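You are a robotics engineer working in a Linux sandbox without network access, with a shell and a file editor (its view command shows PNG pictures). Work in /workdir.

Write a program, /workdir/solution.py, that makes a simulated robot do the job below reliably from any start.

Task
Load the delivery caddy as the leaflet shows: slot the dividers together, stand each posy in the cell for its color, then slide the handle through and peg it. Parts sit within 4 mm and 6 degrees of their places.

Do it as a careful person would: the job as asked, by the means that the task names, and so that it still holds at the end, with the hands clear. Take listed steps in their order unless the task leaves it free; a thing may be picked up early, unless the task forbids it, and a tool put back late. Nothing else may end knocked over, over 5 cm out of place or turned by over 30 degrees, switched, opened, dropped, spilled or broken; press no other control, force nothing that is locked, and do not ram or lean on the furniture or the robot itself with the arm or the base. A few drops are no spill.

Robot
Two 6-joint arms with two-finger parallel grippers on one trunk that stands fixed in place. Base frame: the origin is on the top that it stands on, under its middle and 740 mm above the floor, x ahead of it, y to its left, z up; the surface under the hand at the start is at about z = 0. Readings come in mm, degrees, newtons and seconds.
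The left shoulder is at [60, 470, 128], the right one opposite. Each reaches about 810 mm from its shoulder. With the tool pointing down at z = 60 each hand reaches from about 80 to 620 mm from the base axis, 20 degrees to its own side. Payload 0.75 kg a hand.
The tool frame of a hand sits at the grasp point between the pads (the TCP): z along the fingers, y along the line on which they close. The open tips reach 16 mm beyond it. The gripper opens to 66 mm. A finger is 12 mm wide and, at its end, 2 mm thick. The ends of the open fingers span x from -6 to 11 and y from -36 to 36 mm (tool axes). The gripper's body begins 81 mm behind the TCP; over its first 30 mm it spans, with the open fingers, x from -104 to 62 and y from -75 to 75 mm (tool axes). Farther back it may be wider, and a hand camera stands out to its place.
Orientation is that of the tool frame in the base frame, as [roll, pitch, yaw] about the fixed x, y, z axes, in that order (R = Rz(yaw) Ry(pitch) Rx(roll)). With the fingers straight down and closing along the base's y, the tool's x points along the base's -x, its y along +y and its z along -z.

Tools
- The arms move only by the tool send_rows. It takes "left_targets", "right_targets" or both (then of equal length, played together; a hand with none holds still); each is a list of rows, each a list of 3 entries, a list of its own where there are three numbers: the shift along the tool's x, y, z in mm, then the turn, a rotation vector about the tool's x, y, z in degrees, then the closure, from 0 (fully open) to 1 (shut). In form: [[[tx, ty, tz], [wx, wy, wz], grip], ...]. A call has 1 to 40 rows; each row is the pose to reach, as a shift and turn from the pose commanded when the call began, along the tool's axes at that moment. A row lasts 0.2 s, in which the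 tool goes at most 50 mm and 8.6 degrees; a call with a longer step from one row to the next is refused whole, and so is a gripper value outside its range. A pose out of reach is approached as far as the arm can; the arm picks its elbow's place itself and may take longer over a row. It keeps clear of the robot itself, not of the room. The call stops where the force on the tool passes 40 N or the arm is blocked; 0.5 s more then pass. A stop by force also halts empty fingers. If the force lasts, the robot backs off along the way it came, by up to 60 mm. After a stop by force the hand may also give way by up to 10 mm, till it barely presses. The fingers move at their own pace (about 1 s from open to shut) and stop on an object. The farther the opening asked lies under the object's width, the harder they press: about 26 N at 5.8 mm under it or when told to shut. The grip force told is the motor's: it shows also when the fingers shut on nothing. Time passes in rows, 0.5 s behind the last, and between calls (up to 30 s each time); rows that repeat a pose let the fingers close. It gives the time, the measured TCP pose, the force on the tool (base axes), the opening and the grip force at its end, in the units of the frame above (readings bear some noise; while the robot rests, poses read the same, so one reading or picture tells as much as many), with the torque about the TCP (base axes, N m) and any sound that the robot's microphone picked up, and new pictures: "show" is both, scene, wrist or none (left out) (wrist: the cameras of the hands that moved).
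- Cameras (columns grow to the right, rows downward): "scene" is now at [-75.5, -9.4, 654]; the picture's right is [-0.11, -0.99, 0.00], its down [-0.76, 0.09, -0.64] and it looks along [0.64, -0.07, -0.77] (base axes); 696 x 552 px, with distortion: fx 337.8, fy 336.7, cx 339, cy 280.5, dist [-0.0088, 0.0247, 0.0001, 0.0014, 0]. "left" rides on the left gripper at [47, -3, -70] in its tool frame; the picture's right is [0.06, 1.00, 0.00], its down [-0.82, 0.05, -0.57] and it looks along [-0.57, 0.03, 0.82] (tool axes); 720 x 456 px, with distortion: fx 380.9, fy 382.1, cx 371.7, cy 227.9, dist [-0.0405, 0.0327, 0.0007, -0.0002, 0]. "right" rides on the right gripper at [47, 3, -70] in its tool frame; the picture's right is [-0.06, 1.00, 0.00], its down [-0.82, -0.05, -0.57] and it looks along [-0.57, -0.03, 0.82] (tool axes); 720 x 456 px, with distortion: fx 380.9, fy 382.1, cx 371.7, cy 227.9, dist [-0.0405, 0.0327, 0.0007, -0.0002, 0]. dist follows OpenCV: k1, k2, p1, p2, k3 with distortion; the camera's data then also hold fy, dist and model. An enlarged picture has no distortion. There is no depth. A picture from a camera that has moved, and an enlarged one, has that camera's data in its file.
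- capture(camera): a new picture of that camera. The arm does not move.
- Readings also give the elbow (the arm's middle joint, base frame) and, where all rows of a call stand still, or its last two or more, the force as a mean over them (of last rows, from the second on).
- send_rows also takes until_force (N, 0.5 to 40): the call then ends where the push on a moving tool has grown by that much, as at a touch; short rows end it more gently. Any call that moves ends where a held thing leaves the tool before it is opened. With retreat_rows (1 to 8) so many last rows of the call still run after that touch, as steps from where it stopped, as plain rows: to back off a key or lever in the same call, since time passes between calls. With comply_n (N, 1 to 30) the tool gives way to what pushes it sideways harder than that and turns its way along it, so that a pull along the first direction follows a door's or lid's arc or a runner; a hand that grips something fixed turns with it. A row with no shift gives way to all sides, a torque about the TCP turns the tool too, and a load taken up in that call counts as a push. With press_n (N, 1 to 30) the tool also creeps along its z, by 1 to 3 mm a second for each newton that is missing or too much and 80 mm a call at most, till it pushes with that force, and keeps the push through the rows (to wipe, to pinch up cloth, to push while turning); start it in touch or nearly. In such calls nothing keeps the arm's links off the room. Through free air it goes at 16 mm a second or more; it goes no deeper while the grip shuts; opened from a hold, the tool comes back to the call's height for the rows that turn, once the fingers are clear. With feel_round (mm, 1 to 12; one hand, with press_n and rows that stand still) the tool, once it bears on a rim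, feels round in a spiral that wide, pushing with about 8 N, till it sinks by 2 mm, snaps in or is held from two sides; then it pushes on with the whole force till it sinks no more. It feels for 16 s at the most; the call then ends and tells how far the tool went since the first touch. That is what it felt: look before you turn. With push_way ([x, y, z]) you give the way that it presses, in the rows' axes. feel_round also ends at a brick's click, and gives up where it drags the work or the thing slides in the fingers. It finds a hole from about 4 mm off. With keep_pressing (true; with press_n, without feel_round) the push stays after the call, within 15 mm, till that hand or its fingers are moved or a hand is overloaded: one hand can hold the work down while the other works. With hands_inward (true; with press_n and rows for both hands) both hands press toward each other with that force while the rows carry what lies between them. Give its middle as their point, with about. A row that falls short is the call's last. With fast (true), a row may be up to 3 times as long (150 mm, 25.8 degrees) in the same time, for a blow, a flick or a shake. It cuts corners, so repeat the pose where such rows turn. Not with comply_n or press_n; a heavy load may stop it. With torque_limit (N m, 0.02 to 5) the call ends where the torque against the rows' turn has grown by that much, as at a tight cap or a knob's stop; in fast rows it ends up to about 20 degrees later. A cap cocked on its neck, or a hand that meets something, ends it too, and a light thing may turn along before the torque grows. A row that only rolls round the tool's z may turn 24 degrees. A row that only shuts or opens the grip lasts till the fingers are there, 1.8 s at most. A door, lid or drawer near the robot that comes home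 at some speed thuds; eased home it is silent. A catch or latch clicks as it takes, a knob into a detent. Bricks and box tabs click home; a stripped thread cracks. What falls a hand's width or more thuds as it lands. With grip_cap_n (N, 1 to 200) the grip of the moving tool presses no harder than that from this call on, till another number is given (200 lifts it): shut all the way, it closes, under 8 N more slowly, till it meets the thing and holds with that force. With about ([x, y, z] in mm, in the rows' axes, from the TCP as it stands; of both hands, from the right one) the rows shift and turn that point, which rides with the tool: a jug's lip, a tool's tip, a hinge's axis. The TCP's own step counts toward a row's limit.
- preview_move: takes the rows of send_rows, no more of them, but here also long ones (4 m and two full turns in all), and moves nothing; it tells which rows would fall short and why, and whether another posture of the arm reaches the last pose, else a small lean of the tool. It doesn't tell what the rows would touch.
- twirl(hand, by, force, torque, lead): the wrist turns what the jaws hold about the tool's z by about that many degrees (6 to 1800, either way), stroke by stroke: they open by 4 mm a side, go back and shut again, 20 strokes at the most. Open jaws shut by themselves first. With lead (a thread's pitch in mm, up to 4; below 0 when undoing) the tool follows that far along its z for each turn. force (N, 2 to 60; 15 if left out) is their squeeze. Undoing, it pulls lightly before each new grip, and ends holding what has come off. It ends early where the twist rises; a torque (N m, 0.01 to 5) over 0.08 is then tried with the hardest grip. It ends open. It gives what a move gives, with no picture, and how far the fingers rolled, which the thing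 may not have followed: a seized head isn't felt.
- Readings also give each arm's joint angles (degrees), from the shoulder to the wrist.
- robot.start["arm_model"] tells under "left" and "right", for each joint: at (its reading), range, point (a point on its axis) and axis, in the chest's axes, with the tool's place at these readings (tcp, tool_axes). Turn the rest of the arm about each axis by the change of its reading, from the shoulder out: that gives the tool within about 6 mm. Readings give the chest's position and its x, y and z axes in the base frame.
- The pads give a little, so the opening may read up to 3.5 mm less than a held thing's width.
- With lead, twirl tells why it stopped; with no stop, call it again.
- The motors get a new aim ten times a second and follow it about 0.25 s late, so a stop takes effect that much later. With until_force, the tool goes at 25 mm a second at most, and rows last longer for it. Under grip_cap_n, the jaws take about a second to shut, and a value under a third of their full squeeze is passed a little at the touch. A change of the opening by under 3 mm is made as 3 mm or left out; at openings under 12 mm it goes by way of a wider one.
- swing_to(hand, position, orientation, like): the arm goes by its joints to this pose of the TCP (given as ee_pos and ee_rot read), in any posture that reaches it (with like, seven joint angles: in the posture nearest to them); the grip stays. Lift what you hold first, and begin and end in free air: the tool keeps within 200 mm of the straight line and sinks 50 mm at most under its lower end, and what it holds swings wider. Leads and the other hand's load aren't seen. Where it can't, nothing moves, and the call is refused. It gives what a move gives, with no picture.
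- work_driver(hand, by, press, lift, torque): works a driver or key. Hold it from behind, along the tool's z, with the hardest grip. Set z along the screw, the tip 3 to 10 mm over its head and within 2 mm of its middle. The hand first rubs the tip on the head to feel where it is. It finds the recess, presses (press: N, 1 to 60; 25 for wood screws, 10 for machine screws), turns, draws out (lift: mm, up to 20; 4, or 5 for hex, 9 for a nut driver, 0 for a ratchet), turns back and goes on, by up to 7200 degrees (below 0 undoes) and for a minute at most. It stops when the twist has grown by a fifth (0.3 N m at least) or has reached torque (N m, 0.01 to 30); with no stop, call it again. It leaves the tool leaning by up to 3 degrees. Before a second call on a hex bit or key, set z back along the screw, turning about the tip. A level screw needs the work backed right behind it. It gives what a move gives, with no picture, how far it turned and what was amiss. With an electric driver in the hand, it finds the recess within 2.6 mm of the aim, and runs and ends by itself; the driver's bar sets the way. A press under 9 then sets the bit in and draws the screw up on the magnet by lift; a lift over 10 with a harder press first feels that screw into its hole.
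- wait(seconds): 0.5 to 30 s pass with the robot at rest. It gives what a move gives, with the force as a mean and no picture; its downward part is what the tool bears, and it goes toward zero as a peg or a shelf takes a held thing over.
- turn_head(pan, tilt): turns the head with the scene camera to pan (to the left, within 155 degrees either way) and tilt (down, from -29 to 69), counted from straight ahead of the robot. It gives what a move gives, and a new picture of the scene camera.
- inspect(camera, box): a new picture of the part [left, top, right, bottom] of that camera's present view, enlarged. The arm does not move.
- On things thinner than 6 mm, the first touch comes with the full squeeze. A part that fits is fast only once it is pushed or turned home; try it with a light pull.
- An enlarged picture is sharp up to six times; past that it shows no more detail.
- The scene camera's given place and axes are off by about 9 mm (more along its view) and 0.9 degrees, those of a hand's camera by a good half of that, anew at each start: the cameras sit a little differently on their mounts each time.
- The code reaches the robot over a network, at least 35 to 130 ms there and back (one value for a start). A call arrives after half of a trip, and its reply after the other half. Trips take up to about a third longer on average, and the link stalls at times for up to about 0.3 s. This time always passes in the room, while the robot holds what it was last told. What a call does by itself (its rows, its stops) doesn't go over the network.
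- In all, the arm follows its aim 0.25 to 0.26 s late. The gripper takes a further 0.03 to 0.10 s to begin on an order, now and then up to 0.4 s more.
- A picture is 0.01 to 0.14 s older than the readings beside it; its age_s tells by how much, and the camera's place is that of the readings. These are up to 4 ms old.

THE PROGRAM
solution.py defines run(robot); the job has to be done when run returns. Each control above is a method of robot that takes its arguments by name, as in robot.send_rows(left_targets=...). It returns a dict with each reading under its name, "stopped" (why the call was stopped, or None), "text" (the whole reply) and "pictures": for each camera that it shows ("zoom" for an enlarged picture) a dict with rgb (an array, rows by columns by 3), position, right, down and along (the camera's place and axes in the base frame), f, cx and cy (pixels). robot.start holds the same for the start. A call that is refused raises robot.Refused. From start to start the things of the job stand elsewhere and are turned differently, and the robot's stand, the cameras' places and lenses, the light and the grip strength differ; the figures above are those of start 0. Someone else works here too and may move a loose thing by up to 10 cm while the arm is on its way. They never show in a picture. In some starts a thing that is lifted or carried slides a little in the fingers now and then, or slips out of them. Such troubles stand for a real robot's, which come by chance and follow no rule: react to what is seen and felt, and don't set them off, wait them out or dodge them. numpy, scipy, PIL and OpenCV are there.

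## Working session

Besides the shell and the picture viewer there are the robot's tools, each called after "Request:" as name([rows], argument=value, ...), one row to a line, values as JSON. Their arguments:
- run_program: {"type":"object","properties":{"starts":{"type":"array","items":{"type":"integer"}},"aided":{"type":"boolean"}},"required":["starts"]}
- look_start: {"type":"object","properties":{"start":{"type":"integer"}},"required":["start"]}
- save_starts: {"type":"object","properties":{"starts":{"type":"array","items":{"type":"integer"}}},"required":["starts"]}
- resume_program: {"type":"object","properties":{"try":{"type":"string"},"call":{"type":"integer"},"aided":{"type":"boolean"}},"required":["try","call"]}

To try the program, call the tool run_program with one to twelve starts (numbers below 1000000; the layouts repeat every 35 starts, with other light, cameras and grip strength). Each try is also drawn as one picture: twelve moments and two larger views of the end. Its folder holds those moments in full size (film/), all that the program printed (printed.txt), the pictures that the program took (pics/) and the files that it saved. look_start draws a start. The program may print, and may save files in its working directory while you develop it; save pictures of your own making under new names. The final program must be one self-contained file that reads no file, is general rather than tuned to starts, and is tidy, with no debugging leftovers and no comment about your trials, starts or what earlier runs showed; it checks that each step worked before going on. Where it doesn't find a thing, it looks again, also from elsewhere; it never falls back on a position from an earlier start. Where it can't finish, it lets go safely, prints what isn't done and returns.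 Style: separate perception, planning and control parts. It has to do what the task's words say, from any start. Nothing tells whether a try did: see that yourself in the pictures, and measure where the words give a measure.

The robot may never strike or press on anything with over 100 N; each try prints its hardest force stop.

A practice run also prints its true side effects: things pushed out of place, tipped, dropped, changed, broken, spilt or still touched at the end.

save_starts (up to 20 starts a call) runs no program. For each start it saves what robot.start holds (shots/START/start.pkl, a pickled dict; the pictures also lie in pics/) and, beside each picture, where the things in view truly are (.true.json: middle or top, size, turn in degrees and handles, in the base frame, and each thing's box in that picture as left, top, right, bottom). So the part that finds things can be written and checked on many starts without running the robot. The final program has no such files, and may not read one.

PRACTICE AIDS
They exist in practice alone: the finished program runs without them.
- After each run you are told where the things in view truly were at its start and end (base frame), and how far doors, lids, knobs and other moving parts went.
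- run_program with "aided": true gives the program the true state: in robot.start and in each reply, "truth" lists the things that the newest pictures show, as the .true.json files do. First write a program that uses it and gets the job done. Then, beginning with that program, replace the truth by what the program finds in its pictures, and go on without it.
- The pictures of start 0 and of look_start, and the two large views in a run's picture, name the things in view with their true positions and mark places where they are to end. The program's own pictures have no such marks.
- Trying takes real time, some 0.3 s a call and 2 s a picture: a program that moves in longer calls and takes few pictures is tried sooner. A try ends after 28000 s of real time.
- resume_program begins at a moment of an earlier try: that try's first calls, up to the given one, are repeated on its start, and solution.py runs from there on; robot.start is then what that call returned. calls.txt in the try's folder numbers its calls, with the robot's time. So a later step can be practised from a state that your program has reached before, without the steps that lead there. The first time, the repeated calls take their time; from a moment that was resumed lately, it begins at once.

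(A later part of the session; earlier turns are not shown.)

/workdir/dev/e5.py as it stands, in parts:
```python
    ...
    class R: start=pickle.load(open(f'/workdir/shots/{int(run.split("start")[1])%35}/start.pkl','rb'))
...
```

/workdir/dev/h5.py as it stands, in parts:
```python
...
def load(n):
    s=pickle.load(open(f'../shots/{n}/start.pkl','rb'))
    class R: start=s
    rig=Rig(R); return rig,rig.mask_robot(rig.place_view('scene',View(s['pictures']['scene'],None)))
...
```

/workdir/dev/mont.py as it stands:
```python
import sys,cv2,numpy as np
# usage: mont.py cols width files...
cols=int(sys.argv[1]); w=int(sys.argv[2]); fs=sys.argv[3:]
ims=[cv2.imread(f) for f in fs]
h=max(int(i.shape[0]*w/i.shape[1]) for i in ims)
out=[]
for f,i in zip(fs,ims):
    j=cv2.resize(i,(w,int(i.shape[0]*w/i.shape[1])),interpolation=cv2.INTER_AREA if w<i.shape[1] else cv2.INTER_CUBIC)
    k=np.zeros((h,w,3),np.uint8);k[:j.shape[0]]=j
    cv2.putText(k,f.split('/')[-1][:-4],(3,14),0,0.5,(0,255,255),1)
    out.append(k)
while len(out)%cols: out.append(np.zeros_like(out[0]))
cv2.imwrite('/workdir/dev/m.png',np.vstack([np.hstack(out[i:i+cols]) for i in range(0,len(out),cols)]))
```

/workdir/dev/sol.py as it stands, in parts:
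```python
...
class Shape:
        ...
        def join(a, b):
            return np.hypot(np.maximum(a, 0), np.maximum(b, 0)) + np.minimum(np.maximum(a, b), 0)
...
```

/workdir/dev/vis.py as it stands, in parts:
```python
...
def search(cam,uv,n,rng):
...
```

```bash
cd /workdir; sed -n '/== the handle/,$p' runs/028_start425/out.txt | cut -c1-200 | head -110; grep -n -B3 -A3 HandOver runs/028_start425/out.txt | cut -c1-160
```

```text
== the handle t 642.8 real 699 call 457
   find peg block q0.88 n121 d [-0.3 -0.5  0.8 -0.  -0.  -0.1]  o 71
   find peg block q0.81 n47 d [ 0.   0.1  0.3 -0.   0.  -0. ]  o 72
   grip 658.2 left [211.  363.9  37.8] F [-0.7, 1.7, 0.2] o 33.5 18.8  
   find peg block q0.94 n188 d [-0.4 -0.4  0.8 -0.3  0.  -0.3]  o 73
  plan bar [199. 104.   9.] 0.4 Pick right lean 15 at -153 (0.0s) call 474
   find bar q0.96 n656 d [ 0.2  0.2 -0.2 -0.2 -0.1 -0.1]  o 74
   find bar q0.97 n282 d [-0.  -0.3  0.2 -0.1  0.   0. ]  o 75
   grip 684.6 right [191.8 -48.6  19.8] F [-2.0, -4.7, 0.7] o 17.5 32.9  
  plan bar [199. 104.  41.] 0.5 Insert right  (0.0s) call 483
   find bar q0.94 n891 d [-0.5 -1.2  0.9  0.4  5.5 -0.5]  o 76
   stage [ 0.3  0.2  1.  -0.3  0.   0.1] F [-3.5, -2.1, -2.1] o 17.5
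   stage [-1.  -1.  -0.3 -0.1  0.1  0.1] F [-3.8, -1.7, -1.2] o 17.5
   find bar q0.93 n856 d [-0.7 -0.2  0.1  0.3 -0.  -0.1]  o 77
   stage [ 0.7 -0.6 -0.3 -0.1  0.1  0.1] F [-4.3, -2.0, -2.1] o 17.5
   stage [ 0.3 -1.3 -0.6 -0.3  0.1  0. ] F [-3.5, -1.9, -0.9] o 17.5
   stage [-0.8 -1.1 -0.5 -0.3  0.2 -0.1] F [-4.0, -4.7, -2.4] o 17.5
   find bar q0.94 n823 d [ 0.1  0.9 -0.3 -0.5 -0.   0.1]  o 78
   stage [ 0.1  0.  -0.3 -0.2  0.2  0. ] F [1.3, 2.9, 0.3] o 17.5
   stage [ 0.1 -0.3  0.1 -0.3 -0.   0.1] F [-4.1, -6.1, -1.6] o 17.5
   stage [-0.6 -0.1  1.  -0.4 -0.1 -0.1] F [-4.1, -5.6, -1.8] o 17.5
   find bar q0.97 n772 d [ 0.2 -0.4  0.2 -0.1  0.3  0. ]  o 79
   stage [-0.4 -0.5  0.5  0.1  0.   0.1] F [-4.5, -6.2, -2.1] o 17.5
   stage [-0.7  0.6  0.3  0.1 -0.1  0. ] F [-5.1, -6.1, -2.9] o 17.5
   find bar q0.93 n821 d [-0.5 -1.9 -0.8  0.  -0.2 -0.1]  o 80
   seat the handle True [ 1.9 -0.6 -0.8] mid [ 1.9 -0.6 -0.8] tilt 0.2
== the left peg t 723.0 real 778 call 516
  plan peg [158. 353.   8.] 3.5 Pick left lean 80 at -11 (0.3s) call 516
  plan peg [182. 399.   8.] 2.3 Pick left lean 60 at -9 (0.3s) call 516
   find peg q0.99 n149 d [ 0.1 -0.3  0.   0.   0.   0.4]  o 81
   find peg q0.99 n138 d [-0.   0.  -0.1 -0.  -0.  -0. ]  o 82
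   grip 741.0 left [185.7 379.8  17.3] F [1.5, -3.6, -0.8] o 14.8 19.6  
  plan peg [183. 399.  29.] 1.3 Insert left  (0.0s) call 526
   find peg q0.90 n256 d [ 1.   0.4  0.1  0.7 -0.6 -0.6]  o 83
   stage [-1.  -1.1 -0.9 -0.  -0.1  0. ] F [1.1, -0.3, 2.2] o 14.8
   find peg q0.92 n182 d [-0.6 -0.5  0.2  0.5  0.2 -0.4]  o 84
   stage [ 1.  -0.7 -1.3 -0.3  0.4 -0.1] F [3.6, 0.6, 1.3] o 14.8
   WIGGLE peg 2.0 lag 8.8 call 538
   stage [ 1.5  0.7  3.1  0.3 -0.1  0.2] F [-6.5, 4.6, 6.2] o 14.5
   find bar q0.87 n675 d [ 0.4 -1.5  0.  -0.  -0.2 -0.2]  o 85
   seat the handle True [ 3.4 -0.2 -0.8] mid [ 3.4 -0.2 -0.8] tilt 0.3
   find peg q0.88 n176 d [ 1.6 -1.9  7.1 -5.3 -1.2  0. ]  o 86
   seat the left peg False [1.9 1.1 7.1] mid [2.2 1.2 7.1] tilt 5.5
Setback: the left peg is not in its place.
   RECOVER False call 544
   update 4 lost [] moved []
== the left peg t 764.6 real 848 call 552
  plan peg [158. 353.   8.] 1.6 Pick left lean 70 at -10 (0.2s) call 552
  plan peg [318. 301. 167.] 1.6 Pick left lean 70 at -10 (0.3s) call 552
   find peg q0.90 n272 d [-0.2 -0.3  0.2  0.  -0.   0. ]  o 87
   find peg q0.91 n128 d [-0.1  0.1 -0.3 -0.   0.   0.4]  o 88
   grip 784.3 left [174.7 354.8  18.9] F [1.2, -1.5, -0.1] o 14.5 19.1  
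  plan peg [156. 354.  30.] 1.1 Insert left  (0.0s) call 561
   find peg q0.91 n254 d [-0.8 -0.2 -0.4  0.1  0.1 -0.1]  o 89
   stage [ 0.3 -0.3 -0.2  0.   0.3 -0.4] F [-9.0, 1.1, 2.4] o 14.5
   WIGGLE peg 2.0 lag 10.2 call 569
   WIGGLE peg 3.5 lag 7.6 call 570
Setback: the peg does not go in.
   RECOVER True call 573
   update 7 lost [] moved []
   update 8 lost [] moved []
== the left peg t 821.5 real 930 call 589
  plan peg [198. 470. 293.] 3.1 Insert left  (3.0s) call 589
   find peg q0.90 n209 d [-6.4  0.2 -1.9  0.6 27.7 -0.8]  o 90
  plan peg [320. 312. 212.] 4.3 Insert left  (2.9s) call 594
   find peg q0.85 n166 d [ 0.3  0.1 -0.3  0.1  0.4  0.3]  o 91
   WIGGLE peg 2.0 lag 7.6 call 600
   TEXT time_s: 850.3 | left_ee_pos: [307.6, 307.2, 189.1] | left_ee_rot: [18.5, 83.4, -72.4] | left_wrist_force: [0.2, 0.3, -0.7] | left_moment: [-0.06, -0.03, -0.02] | left_opening: 4.8 | left_grasp
   !! call 601 send_rows stopped in row 10 (left hand): the held thing left the tool; the commanded pose is now the measured one | []
Setback: the left arm stopped: stopped in row 10 (left hand): the held thing left the tool; the commanded pose is now the measured one.
   RECOVER False call 603
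   update 11 lost [] moved []
== the left peg t 852.5 real 981 call 611
  plan peg [322. 306. 203.] 6.3 Lay left  (3.6s) call 611
   find peg q0.80 n47 d [-17.2  -1.1  -5.3   0.7  14.4   2.2]  o 92
  plan peg [176.  71.  21.] 3.5 Pick left lean 80 at -12 (7.9s) call 620
  plan peg [315. 297. 166.] 4.1 Pick left lean 70 at -12 (0.3s) call 620
   find peg q0.80 n129 d [  7.7 -10.5  -9.1  -0.3   0.3   7.7]  o 93
   find peg q0.91 n124 d [ 0.2  0.1 -0.4  0.  -0.   0.1]  o 94
   grip 898.6 left [176.9  52.8  24. ] F [0.9, -2.8, -0.7] o 14.5 19.3  
  plan peg [183.  61.  35.] 3.6 Insert left  (2.9s) call 630
   find peg q0.85 n179 d [-1.7  0.5  4.1 -0.2  0.2 -0.5]  o 95
   WIGGLE peg 2.0 lag 4.5 call 636
   stage [-0.4  0.4 -0.2  0.2  0.3 -0. ] F [-5.7, 0.4, 4.5] o 14.5
   TEXT time_s: 919.2 | left_ee_pos: [312.6, 314.5, 179.6] | left_ee_rot: [-173.0, -77.6, -107.2] | left_wrist_force: [-1.5, -1.3, -0.1] | left_moment: [0.05, -0.07, 0.08] | left_opening: 6.8 | left_g
   !! call 638 send_rows stopped in row 2 (left hand): the held thing left the tool; the commanded pose is now the measured one | []
Setback: the left arm stopped: stopped in row 2 (left hand): the held thing left the tool; the commanded pose is now the measured one.
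   RECOVER True call 641
   update 14 lost [] moved []
   update 15 lost [] moved []
== the left peg t 935.5 real 1089 call 658
  plan peg [220. 470. 292.] 5.3 Insert left  (3.2s) call 658
   find peg q0.72 n70 d [  8.  -10.7 -23.5   1.    1.4  -0.3]  o 96
  plan peg [340. 321. 215.] inf NoneType None  (3.5s) call 663
   NOT FOUND peg [(0.0, 0), (0.06, 4), (0.16, 8), (0.25, 4), (0.21, 9), (0.0, 0), (0.26, 11), (0.57, 8), (0.21, 12)] call 667 o 97 
Setback: the peg is not made out in the fingers.
   RECOVER False call 667
   update 18 lost [] moved []
== the left peg t 963.8 real 1130 call 675
  plan peg [183.  59.  45.] inf NoneType None  (3.2s) call 675
   NOT FOUND peg [(0.15, 4), (0.64, 9), (0.3, 14), (0.62, 10), (0.26, 10), (0.55, 6), (0.19, 10), (1.0, 11), (0.12, 9)] call 678 o 98 
Setback: the peg is not made out in the fingers.
   RECOVER True call 678
   update 21 lost [] moved []
   update 22 lost [] moved []
== the left peg t 988.5 real 1166 call 695
  plan peg [211. 461. 313.] inf NoneType None  (3.7s) call 695
   NOT FOUND peg [(0.0, 0), (0.33, 13), (0.0, 0), (0.0, 0), (0.22, 12), (0.0, 0), (0.18, 12), (0.0, 0), (0.27, 21)] call 699 o 99 
Setback: the peg is not made out in the fingers.
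Giving up: too many setbacks.
```

```bash
cd /workdir/dev; cat > tr.py <<'EOF'
"""truth of bar and pegs in the caddy's frame: tr.py RUN from to"""
import sys,pickle,numpy as np
T=pickle.load(open(f'/workdir/runs/{sys.argv[1]}/truths.pkl','rb')); last=None
for k,t,tr,ee in T:
    if int(sys.argv[2])<=k<=int(sys.argv[3]) and tr[0]['name']=='delivery caddy':
        c=np.array(tr[0]['centre'])*[1,1,0]; y=np.radians(tr[0]['yaw']-180*(tr[0]['yaw']>0)); R=np.array([[np.cos(y),np.sin(y),0],[-np.sin(y),np.cos(y),0],[0,0,1]])
        s=str(tr[0]['centre'][:2])+str(tr[0]['yaw'])+' '+' '.join(x['name'][7:]+str((R@(np.array(x['centre'])-c)).round(1).tolist()) for x in tr if 'handle' in x['name'] and x['centre'][2]>100)
        if s!=last: print(k,s)
        last=s
EOF
python3 tr.py 028_start425 500 575; cd ..; python3 dev/mont.py 1 1500 runs/028_start425/o080* runs/028_start425/o084* runs/028_start425/o086*; sed -n '/== the handle/,$p' runs/028_start429/out.txt | cut -c1-150 | head -70
```

```text
500 [319.0, 159.0]-88.0 bar[61.0, -0.1, 151.0]
503 [319.0, 159.0]-88.0 bar[61.1, 0.9, 151.0]
504 [319.0, 159.0]-88.0 bar[48.1, 1.3, 151.0]
505 [319.0, 159.0]-88.0 bar[31.1, 0.9, 152.0]
506 [319.0, 159.0]-88.0 bar[20.1, 1.3, 152.0]
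510 [319.0, 159.0]-88.0 bar[19.1, 1.3, 152.0]
511 [319.0, 159.0]-88.0 bar[2.0, -0.1, 152.0]
512 [319.0, 159.0]-88.0 bar[2.0, -0.1, 151.0]
527 [319.0, 159.0]-88.0 bar[2.0, -0.1, 151.0] peg[-152.2, -1.7, 201.0]
529 [319.0, 159.0]-88.0 bar[2.0, -0.1, 151.0] peg[-152.1, -0.7, 201.0]
530 [319.0, 159.0]-88.0 bar[2.0, -0.1, 151.0] peg[-152.1, -0.7, 200.0]
531 [319.0, 159.0]-88.0 bar[2.0, -0.1, 151.0] peg[-148.1, 0.2, 205.0]
532 [319.0, 159.0]-88.0 bar[2.0, -0.1, 151.0] peg[-144.2, -2.0, 188.0]
533 [319.0, 159.0]-88.0 bar[2.0, -0.1, 151.0] peg[-143.1, -1.0, 172.0]
537 [319.0, 159.0]-88.0 bar[2.0, -0.1, 151.0] peg[-143.1, -0.0, 171.0]
538 [319.0, 159.0]-88.0 bar[7.0, 0.8, 151.0] peg[-141.1, 0.9, 170.0]
539 [319.0, 159.0]-88.0 bar[4.0, -0.1, 152.0] peg[-143.1, 1.0, 166.0]
540 [319.0, 159.0]-88.0 bar[4.0, -0.1, 151.0] peg[-143.1, 1.0, 164.0]
562 [319.0, 159.0]-88.0 bar[4.0, 0.9, 152.0] peg[-142.9, 4.0, 165.0] peg[-148.1, -0.8, 202.0]
566 [319.0, 159.0]-88.0 bar[4.0, 0.9, 152.0] peg[-142.9, 4.0, 166.0] peg[-148.1, 0.2, 202.0]
567 [319.0, 159.0]-88.0 bar[4.0, 0.9, 152.0] peg[-142.9, 4.0, 165.0] peg[-145.2, -1.9, 190.0]
568 [320.0, 159.0]-88.0 bar[3.0, -0.1, 152.0] peg[-142.9, 4.0, 166.0] peg[-147.1, -0.9, 189.0]
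569 [321.0, 159.0]-88.0 bar[3.0, 0.9, 153.0] peg[-142.9, 5.0, 166.0] peg[-147.1, 0.1, 189.0]
570 [320.0, 159.0]-88.0 bar[3.0, -0.1, 152.0] peg[-143.9, 4.0, 163.0] peg[-146.2, -2.9, 187.0]
571 [320.0, 159.0]-88.0 bar[2.0, 0.9, 152.0] peg[-144.0, 3.0, 160.0] peg[-147.2, -2.9, 184.0]
572 [320.0, 159.0]-88.0 bar[2.0, -0.1, 151.0] peg[-144.0, 2.0, 157.0] peg[-150.1, -0.8, 194.0]
573 [320.0, 159.0]-88.0 bar[2.0, -0.1, 151.0] peg[-144.0, 2.0, 157.0] peg[-156.1, -1.6, 208.0]
== the handle t 637.9 real 704 call 461
  plan peg [311. 199.   8.] 4.0 Pick left lean 80 at -11 (5.5s) call 461
   NOT FOUND peg [(0.13, 41), (0.3, 75)] call 464 o 72 
Setback: the peg is not where it was expected.
   RECOVER False call 464
   update 7 lost [] moved [('peg', [252.0, 278.0, 8.0])]
== the handle t 652.3 real 726 call 472
  plan bar [217.  19.   9.] 0.3 Pick left lean 15 at 158 (0.0s) call 472
   find bar q0.96 n450 d [-0.2 -0.7  0.6  0.2 -0.1  0.1]  o 73
   find bar q0.94 n63 d [-0.2 -0.1 -0.1 -0.  -0.  -0.1]  o 74
   grip 665.2 left [220.4 177.1  19.5] F [1.2, -0.8, 6.5] o 17.4 32.7  
  plan bar [215.  18.  44.] 0.2 Insert left  (0.0s) call 480
   find bar q0.92 n734 d [ 0.3  0.4  0.3  0.7  0.1 -0.2]  o 75
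   stage [-0.3  0.4 -0.8 -0.1 -0.2 -0.1] F [-4.5, -1.2, -3.3] o 17.4
   stage [ 0.  -1.  -0.7  0.1 -0.1  0.1] F [4.3, 1.0, 0.8] o 17.4
   find bar q0.91 n666 d [-0.  -0.3  0.2 -0.1  0.1  0.2]  o 76
   stage [-0.6  0.6 -0.2 -0.1 -0.1 -0. ] F [4.9, 0.8, 1.5] o 17.4
   stage [ 1.9 -0.4  0.   0.   0.  -0. ] F [-3.3, 1.0, -1.7] o 17.4
   stage [ 0.5 -0.1  0.1 -0.1  0.2  0. ] F [-4.0, 2.6, -0.8] o 17.4
   find bar q0.94 n704 d [-0.1 -0.   0.  -0.4 -0.  -0.1]  o 77
   stage [ 0.8 -0.1 -0.  -0.  -0.1 -0.2] F [5.7, -2.8, 1.0] o 17.4
   stage [ 0.8  1.1  0.2 -0.   0.1 -0. ] F [-3.3, 3.5, -2.4] o 17.4
   stage [ 0.1  0.2  0.1  0.   0.1 -0.2] F [-3.6, 4.3, -2.5] o 17.4
   find bar q0.95 n616 d [-0.6 -0.4  0.3 -0.1 -0.1 -0. ]  o 78
   stage [-0.1 -0.6 -0.8  0.1 -0.1  0. ] F [3.9, -2.4, -0.7] o 17.4
   stage [ 0.5 -0.8  0.4 -0.1  0.1 -0. ] F [-3.5, 3.4, -2.8] o 17.4
   find bar q0.95 n705 d [ 0.4  0.2 -0.8 -0.  -0.1 -0.1]  o 79
   seat the handle True [-0.2  0.5 -0.8] mid [-0.2  0.5 -0.8] tilt 0.1
== the left peg t 702.2 real 782 call 514
  plan peg [490. 203.   8.] 6.2 Pick left lean 130 at -11 (6.4s) call 514
  plan peg [252. 278.   8.] 9.2 Pick left lean 90 at -8 (6.0s) call 514
   find peg q0.97 n155 d [-0.8 -0.2  0.7 -0.1  0.1 -0.1]  o 80
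   find peg q0.97 n155 d [-0.1 -0.1  0.1 -0.   0.  -0. ]  o 81
   grip 725.7 left [492.7 207.4  18.8] F [-0.6, -0.3, 3.0] o 14.8 19.5  
  plan peg [488. 203.  30.] 4.6 Lay left  (3.9s) call 522
   find peg q0.86 n138 d [-0.3  0.2  1.1  0.4  1.   0.2]  o 82
  plan peg [175.  -0.   8.] 1.3 Pick left lean 90 at -12 (0.4s) call 530
  plan peg [252. 278.   8.] 9.2 Pick left lean 90 at -8 (6.5s) call 530
   find peg q0.97 n293 d [1.2 0.8 0.1 0.  0.  0.7]  o 83
   find peg q0.99 n159 d [ 0.1 -0.1 -0.4  0.   0.  -0.1]  o 84
   grip 760.1 left [185.7  -9.1  19.1] F [-1.4, 1.4, 4.7] o 14.6 19.4  
  plan peg [176.  -1.  31.] 1.5 Insert left  (0.0s) call 538
   find peg q0.96 n287 d [ 1.1  0.1  0.2 -0.   0.4  0.2]  o 85
   stage [ 0.2  1.  -0.2 -0.   0.2 -0.3] F [0.2, -0.2, 2.4] o 14.6
   find peg q0.92 n175 d [ 0.4 -0.6  0.1  0.   0.2 -0.1]  o 86
   stage [ 0.4 -0.1 -1.9  0.   0.4  0.1] F [-3.7, 0.5, 0.5] o 14.6
   stage [ 0.6  0.2 -0.4  0.2  0.1  0.2] F [0.0, -1.2, 3.1] o 14.6
   find bar q0.95 n678 d [ 0.1 -0.4 -0.1  0.   0.   0. ]  o 87
   seat the handle True [ 0.2  0.5 -0.9] mid [ 0.2  0.5 -0.9] tilt 0.1
   find peg q0.98 n131 d [ 0.7 -0.7  0.1  0.  -0.6  0. ]  o 88
   seat the left peg True [ 0.7  1.5 -0.1] mid [ 0.7  1.5 -0.1] tilt 0.6
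== the right peg t 779.4 real 891 call 555
  plan peg [252. 278.   8.] 8.6 Pick left lean 90 at -8 (6.2s) call 555
   find peg q0.96 n265 d [ 0.6  0.2  0.9 -0.1 -0.   4.8]  o 89
   find peg q0.88 n141 d [-0.3  0.  -0.6  0.   0.   0. ]  o 90
   grip 800.1 left [263.8 278.5  15.8] F [2.6, -0.1, 0.4] o 45.0 18.8  
  plan peg [252. 279.  29.] 4.0 Lay left  (3.1s) call 564
   find peg q0.88 n117 d [-0.3 -0.1  1.3 -0.6 -0.1  0.1]  o 91
  plan peg [175.   0.   7.] 1.0 Pick right lean 80 at -7 (0.5s) call 572
   find peg q0.85 n255 d [-1.8 -0.3  0.5 -0.1  0.  -0.3]  o 92
   find peg q0.96 n154 d [-0.1  0.  -0.5 -0.   0.  -0.1]  o 93
   grip 835.5 right [174.6  16.2  21.7] F [1.2, 8.8, -0.4] o 14.6 19.0  
  plan peg [175.  -0.  31.] 0.5 Insert right  (0.0s) call 585
   find peg q0.96 n294 d [ 1.9 -1.3  0.8  0.5 -0.2 -0.9]  o 94
   stage [ 0.6  0.1 -0.9 -0.3  0.4 -0.1] F [2.0, 0.2, 2.0] o 14.6
   find peg q0.89 n196 d [-0.  -0.  -0.  -0.1  0.4  0.2]  o 95
   stage [ 0.2 -0.4 -0.8  0.   0.2  0.1] F [1.0, 1.3, 2.9] o 14.6
   stage [-1.2 -0.3  0.4 -0.1  0.2  0.1] F [1.7, 0.4, 2.4] o 14.6
   find bar q0.97 n598 d [-0.  -0.3  0.2 -0.  -0.1  0. ]  o 96
   seat the handle True [ 0.5  0.5 -0.7] mid [ 0.5  0.5 -0.7] tilt 0.2
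```

View /workdir/dev/m.png

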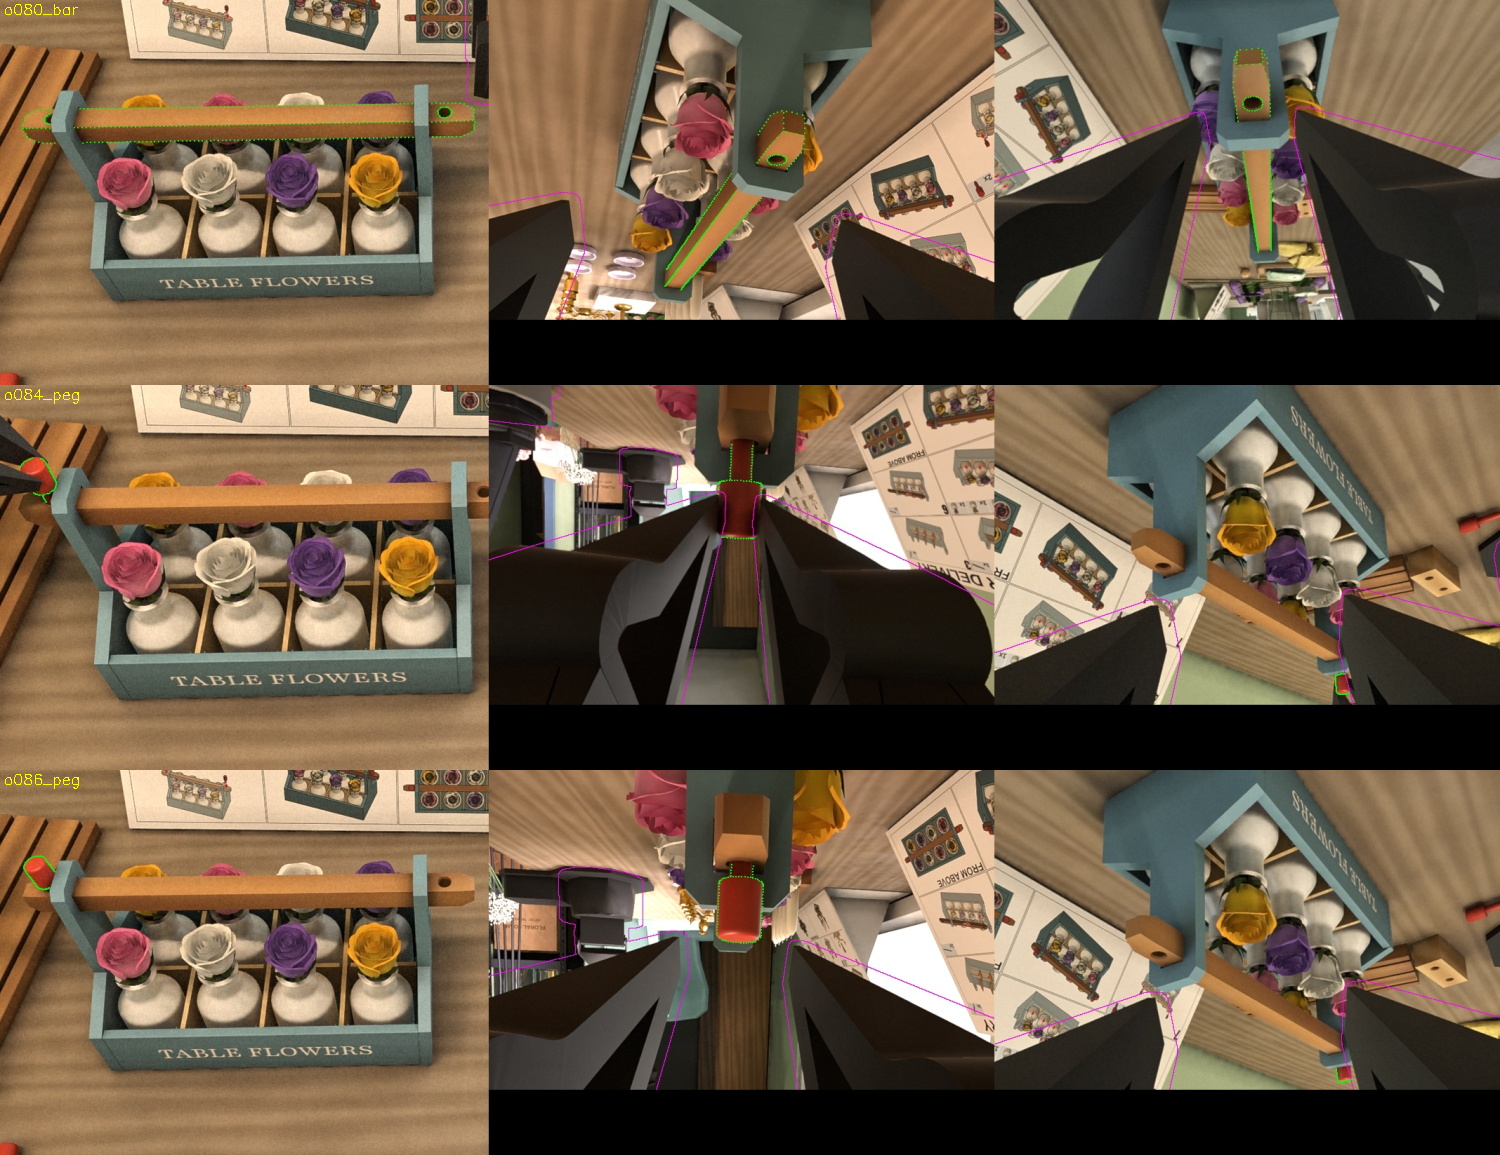

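```bash
cd /workdir; for n in 425 429; do awk '{print $4}' runs/027_start$n/calls.txt | cut -c1-2 | sed 's/se/./;s/in/i/;s/ca/c/;s/sw/W/' | tr -d '\n' | cut -c430-; echo; done; grep -c "bar does not\|bar pushes" runs/02[1-68]*/out.txt | grep -v ":0"; ls -d runs/02[1-68]*/ | wc -l; grep -h "^Setback" runs/02[1-68]*/out.txt | cut -c1-70 | sort | uniq -c | sort -rn; grep -h WIGGLE runs/02[1-68]*/out.txt | sed 's/ lag.*//' | sort | uniq -c; ls runs/027_start425/pics | tail -150 | grep png | tr '\n' ' '
```

```text
...ici..iii.iic.....ici......iic.......iii....iii....iii.............cciiiiiiiii.iii.....iii....iii....iic....iic..iic.....ici...ici....iii.iic.....ici......iic......iic...iic....iic.iii..

ic...iic.iii.iic......ici.....iic.....ici.......cciiiiiiici.....ici....ici....ici....ici..iic..........ici....ici....ici.iic......ici......iic......iic....iic....iic.iii..

runs/021_start229/out.txt:1
47
     51 Setback: a part is nowhere to be seen.
     21 Setback: the short divider slipped out of the left hand.
      8 Setback: the handle is not in its place.
      7 Setback: the peg is not where it was expected.
      6 Setback: the left short divider gets no nearer to its place.
      6 Setback: the fingers missed the short divider.
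      6 Setback: no way was found to bring the short divider to its place.
      5 Setback: the left hand's camera does not find the caddy.
      5 Setback: the fingers missed the peg.
      4 Setback: the short divider is not where it was expected.
      4 Setback: the purple posy slipped out of the right hand.
      4 Setback: the long divider slipped out of the left hand.
      4 Setback: the bar slipped out of the left hand.
      3 Setback: the peg slipped out of the left hand.
      3 Setback: the peg is not made out in the fingers.
      2 Setback: the peg slipped out of the right hand.
      2 Setback: the peg has been moved.
      2 Setback: the peg does not go in.
      2 Setback: the left peg is not in its place.
      2 Setback: the bar slipped out of the right hand.
      1 Setback: the yellow posy slipped out of the left hand.
      1 Setback: the white posy slipped out of the right hand.
      1 Setback: the right arm stopped: stopped in row 1 (right hand): the arm
      1 Setback: the right arm stopped: out of reach.
      1 Setback: the purple posy is not where it was expected.
      1 Setback: the pink posy slipped out of the right hand.
      1 Setback: the pink posy of the back row is not in its place.
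      1 Setback: the pink posy is not made out in the fingers.
      1 Setback: the left arm stopped: stopped in row 5 (left hand): the arm w
      1 Setback: the left arm stopped: stopped in row 3 (left hand): the force
      1 Setback: the left arm stopped: stopped in row 2 (left hand): the held 
      1 Setback: the left arm stopped: stopped in row 10 (left hand): the held
      1 Setback: the fingers missed the white posy.
      1 Setback: the bar does not go in.
      1    WIGGLE bar 2.0
      1    WIGGLE bar 3.5
      7    WIGGLE peg 2.0
      4    WIGGLE peg 3.5
      6    WIGGLE short divider 2.0
478_scene.png 484_zoom.png 485_left.png 486_zoom.png 493_zoom.png 494_zoom.png 495_scene.png 503_zoom.png 504_zoom.png 505_zoom.png 510_zoom.png 511_zoom.png 512_zoom.png 517_zoom.png 518_zoom.png 519_zoom.png 534_left.png 535_right.png 536_zoom.png 537_zoom.png 538_zoom.png 539_zoom.png 540_zoom.png 541_zoom.png 542_zoom.png 543_zoom.png 544_zoom.png 546_zoom.png 547_zoom.png 548_zoom.png 554_zoom.png 555_zoom.png 556_zoom.png 562_zoom.png 563_zoom.png 564_zoom.png 569_zoom.png 570_zoom.png 571_right.png 576_zoom.png 577_zoom.png 578_right.png 581_zoom.png 582_zoom.png 583_scene.png 589_zoom.png 590_left.png 591_zoom.png 595_zoom.png 596_left.png 597_zoom.png 602_zoom.png 603_zoom.png 604_zoom.png 607_zoom.png 608_zoom.png 609_scene.png 615_zoom.png 616_left.png 617_zoom.png 624_zoom.png 625_zoom.png 626_scene.png 633_zoom.png 634_zoom.png 635_right.png 639_zoom.png 640_zoom.png 641_right.png 646_zoom.png 647_zoom.png 648_right.png 650_zoom.png 651_zoom.png 652_zoom.png 
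```

```bash
cd /workdir; P=runs/027_start425/pics; python3 dev/mont.py 3 520 $P/503_zoom.png $P/504_zoom.png $P/505_zoom.png $P/517_zoom.png $P/518_zoom.png $P/519_zoom.png $P/542_zoom.png $P/543_zoom.png $P/544_zoom.png; grep -B22 -A12 "bar does not go" runs/021_start229/out.txt | cut -c1-130; grep -h "find bar" runs/02[1-68]*/out.txt | python3 -c "
import sys,re,numpy as np
d=np.array([[float(x) for x in re.search(r'd \[(.*?)\]',l)[1].split()] for l in sys.stdin]); a=np.abs(d[:,4]); print(len(d),np.sort(a[a>1.2]))"
```

```text
   find purple posy q0.93 n113 d [ 0.4  0.  -0.4  0.  -0.2 -0. ]  o 66
   seat the purple posy of the back row True [0.1 1.4 1.4]
   find white posy q0.91 n126 d [-0.4  0.1  0.2  0.  -0.1  0. ]  o 67
   seat the white posy of the back row True [-1.7 -0.6  1.9]
   find pink posy q0.93 n208 d [-0.1  0.  -0.   0.1  0.1 -0. ]  o 68
   seat the pink posy of the front row True [ 1.7 -0.5  1.7]
   find white posy q0.89 n178 d [ 0.   0.2 -0.1  0.2  0.  -0. ]  o 69
   seat the white posy of the front row True [-0.4 -0.5  1.7]
   find yellow posy q0.93 n228 d [ 0.1 -0.  -0.1 -0.1 -0.   0. ]  o 70
   seat the yellow posy of the front row True [-0.6  0.9  1.7]
   find purple posy q0.93 n197 d [-0.1  0.1 -0.  -0.1 -0.   0. ]  o 71
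   seat the purple posy of the front row True [-0.9  0.   1.7]
== the handle t 608.7 real 697 call 443
  plan bar [222. -35.   9.] 0.2 Pick right lean 15 at -158 (0.2s) call 443
   find bar q0.97 n446 d [ 0.4 -0.  -0.6  0.2 -0.1  0.1]  o 72
   find bar q0.93 n55 d [ 0.1  0.   0.4 -0.  -0.   0. ]  o 73
   grip 622.3 right [ 245.6 -191.1   18.3] F [0.6, 0.0, 9.1] o 17.2 30.1  
  plan bar [221. -36.  44.] 0.3 Insert right  (0.0s) call 451
   find bar q0.92 n635 d [-0.1  1.2  1.4 -0.4 -3.8 -0.9]  o 74
   stage [-0.6 -0.2 -0.3  0.1  0.1  0. ] F [-4.1, 0.0, -2.6] o 17.2
   WIGGLE bar 2.0 lag 10.3 call 461
   WIGGLE bar 3.5 lag 10.1 call 462
Setback: the bar does not go in.
   RECOVER False call 465
   update 4 lost [] moved []
== the handle t 647.4 real 750 call 473
  plan bar [ 371. -241.  149.] 0.3 Insert right  (0.0s) call 473
   find bar q0.93 n655 d [-1.   0.5 -1.2 -0.3  0.4  0.2]  o 75
   stage [-0.7 -0.5  0.5 -0.2  0.1  0. ] F [-3.5, -0.4, -1.5] o 17.2
   stage [-0.6 -0.2 -0.2  0.2 -0.   0.1] F [-5.0, -0.5, -1.3] o 17.2
   find bar q0.92 n595 d [-0.  -0.4  0.1  0.2 -0.2  0.2]  o 76
   stage [-0.1  0.7 -0.4  0.2  0.1  0. ] F [6.4, 0.2, -0.3] o 17.2
   stage [-1.2 -0.8 -0.8  0.   0.2  0.1] F [-4.3, -2.7, -1.6] o 17.2
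   stage [-1.3  0.  -1.2  0.2  0.4  0.1] F [-3.5, -3.1, -2.1] o 17.2
   find bar q0.93 n617 d [ 0.2  0.1 -0.6  0.  -0.2  0.1]  o 77
355 [3.1 3.2 3.6 3.8 4.  4.5 4.6 5.5 7.3 8.4]
```

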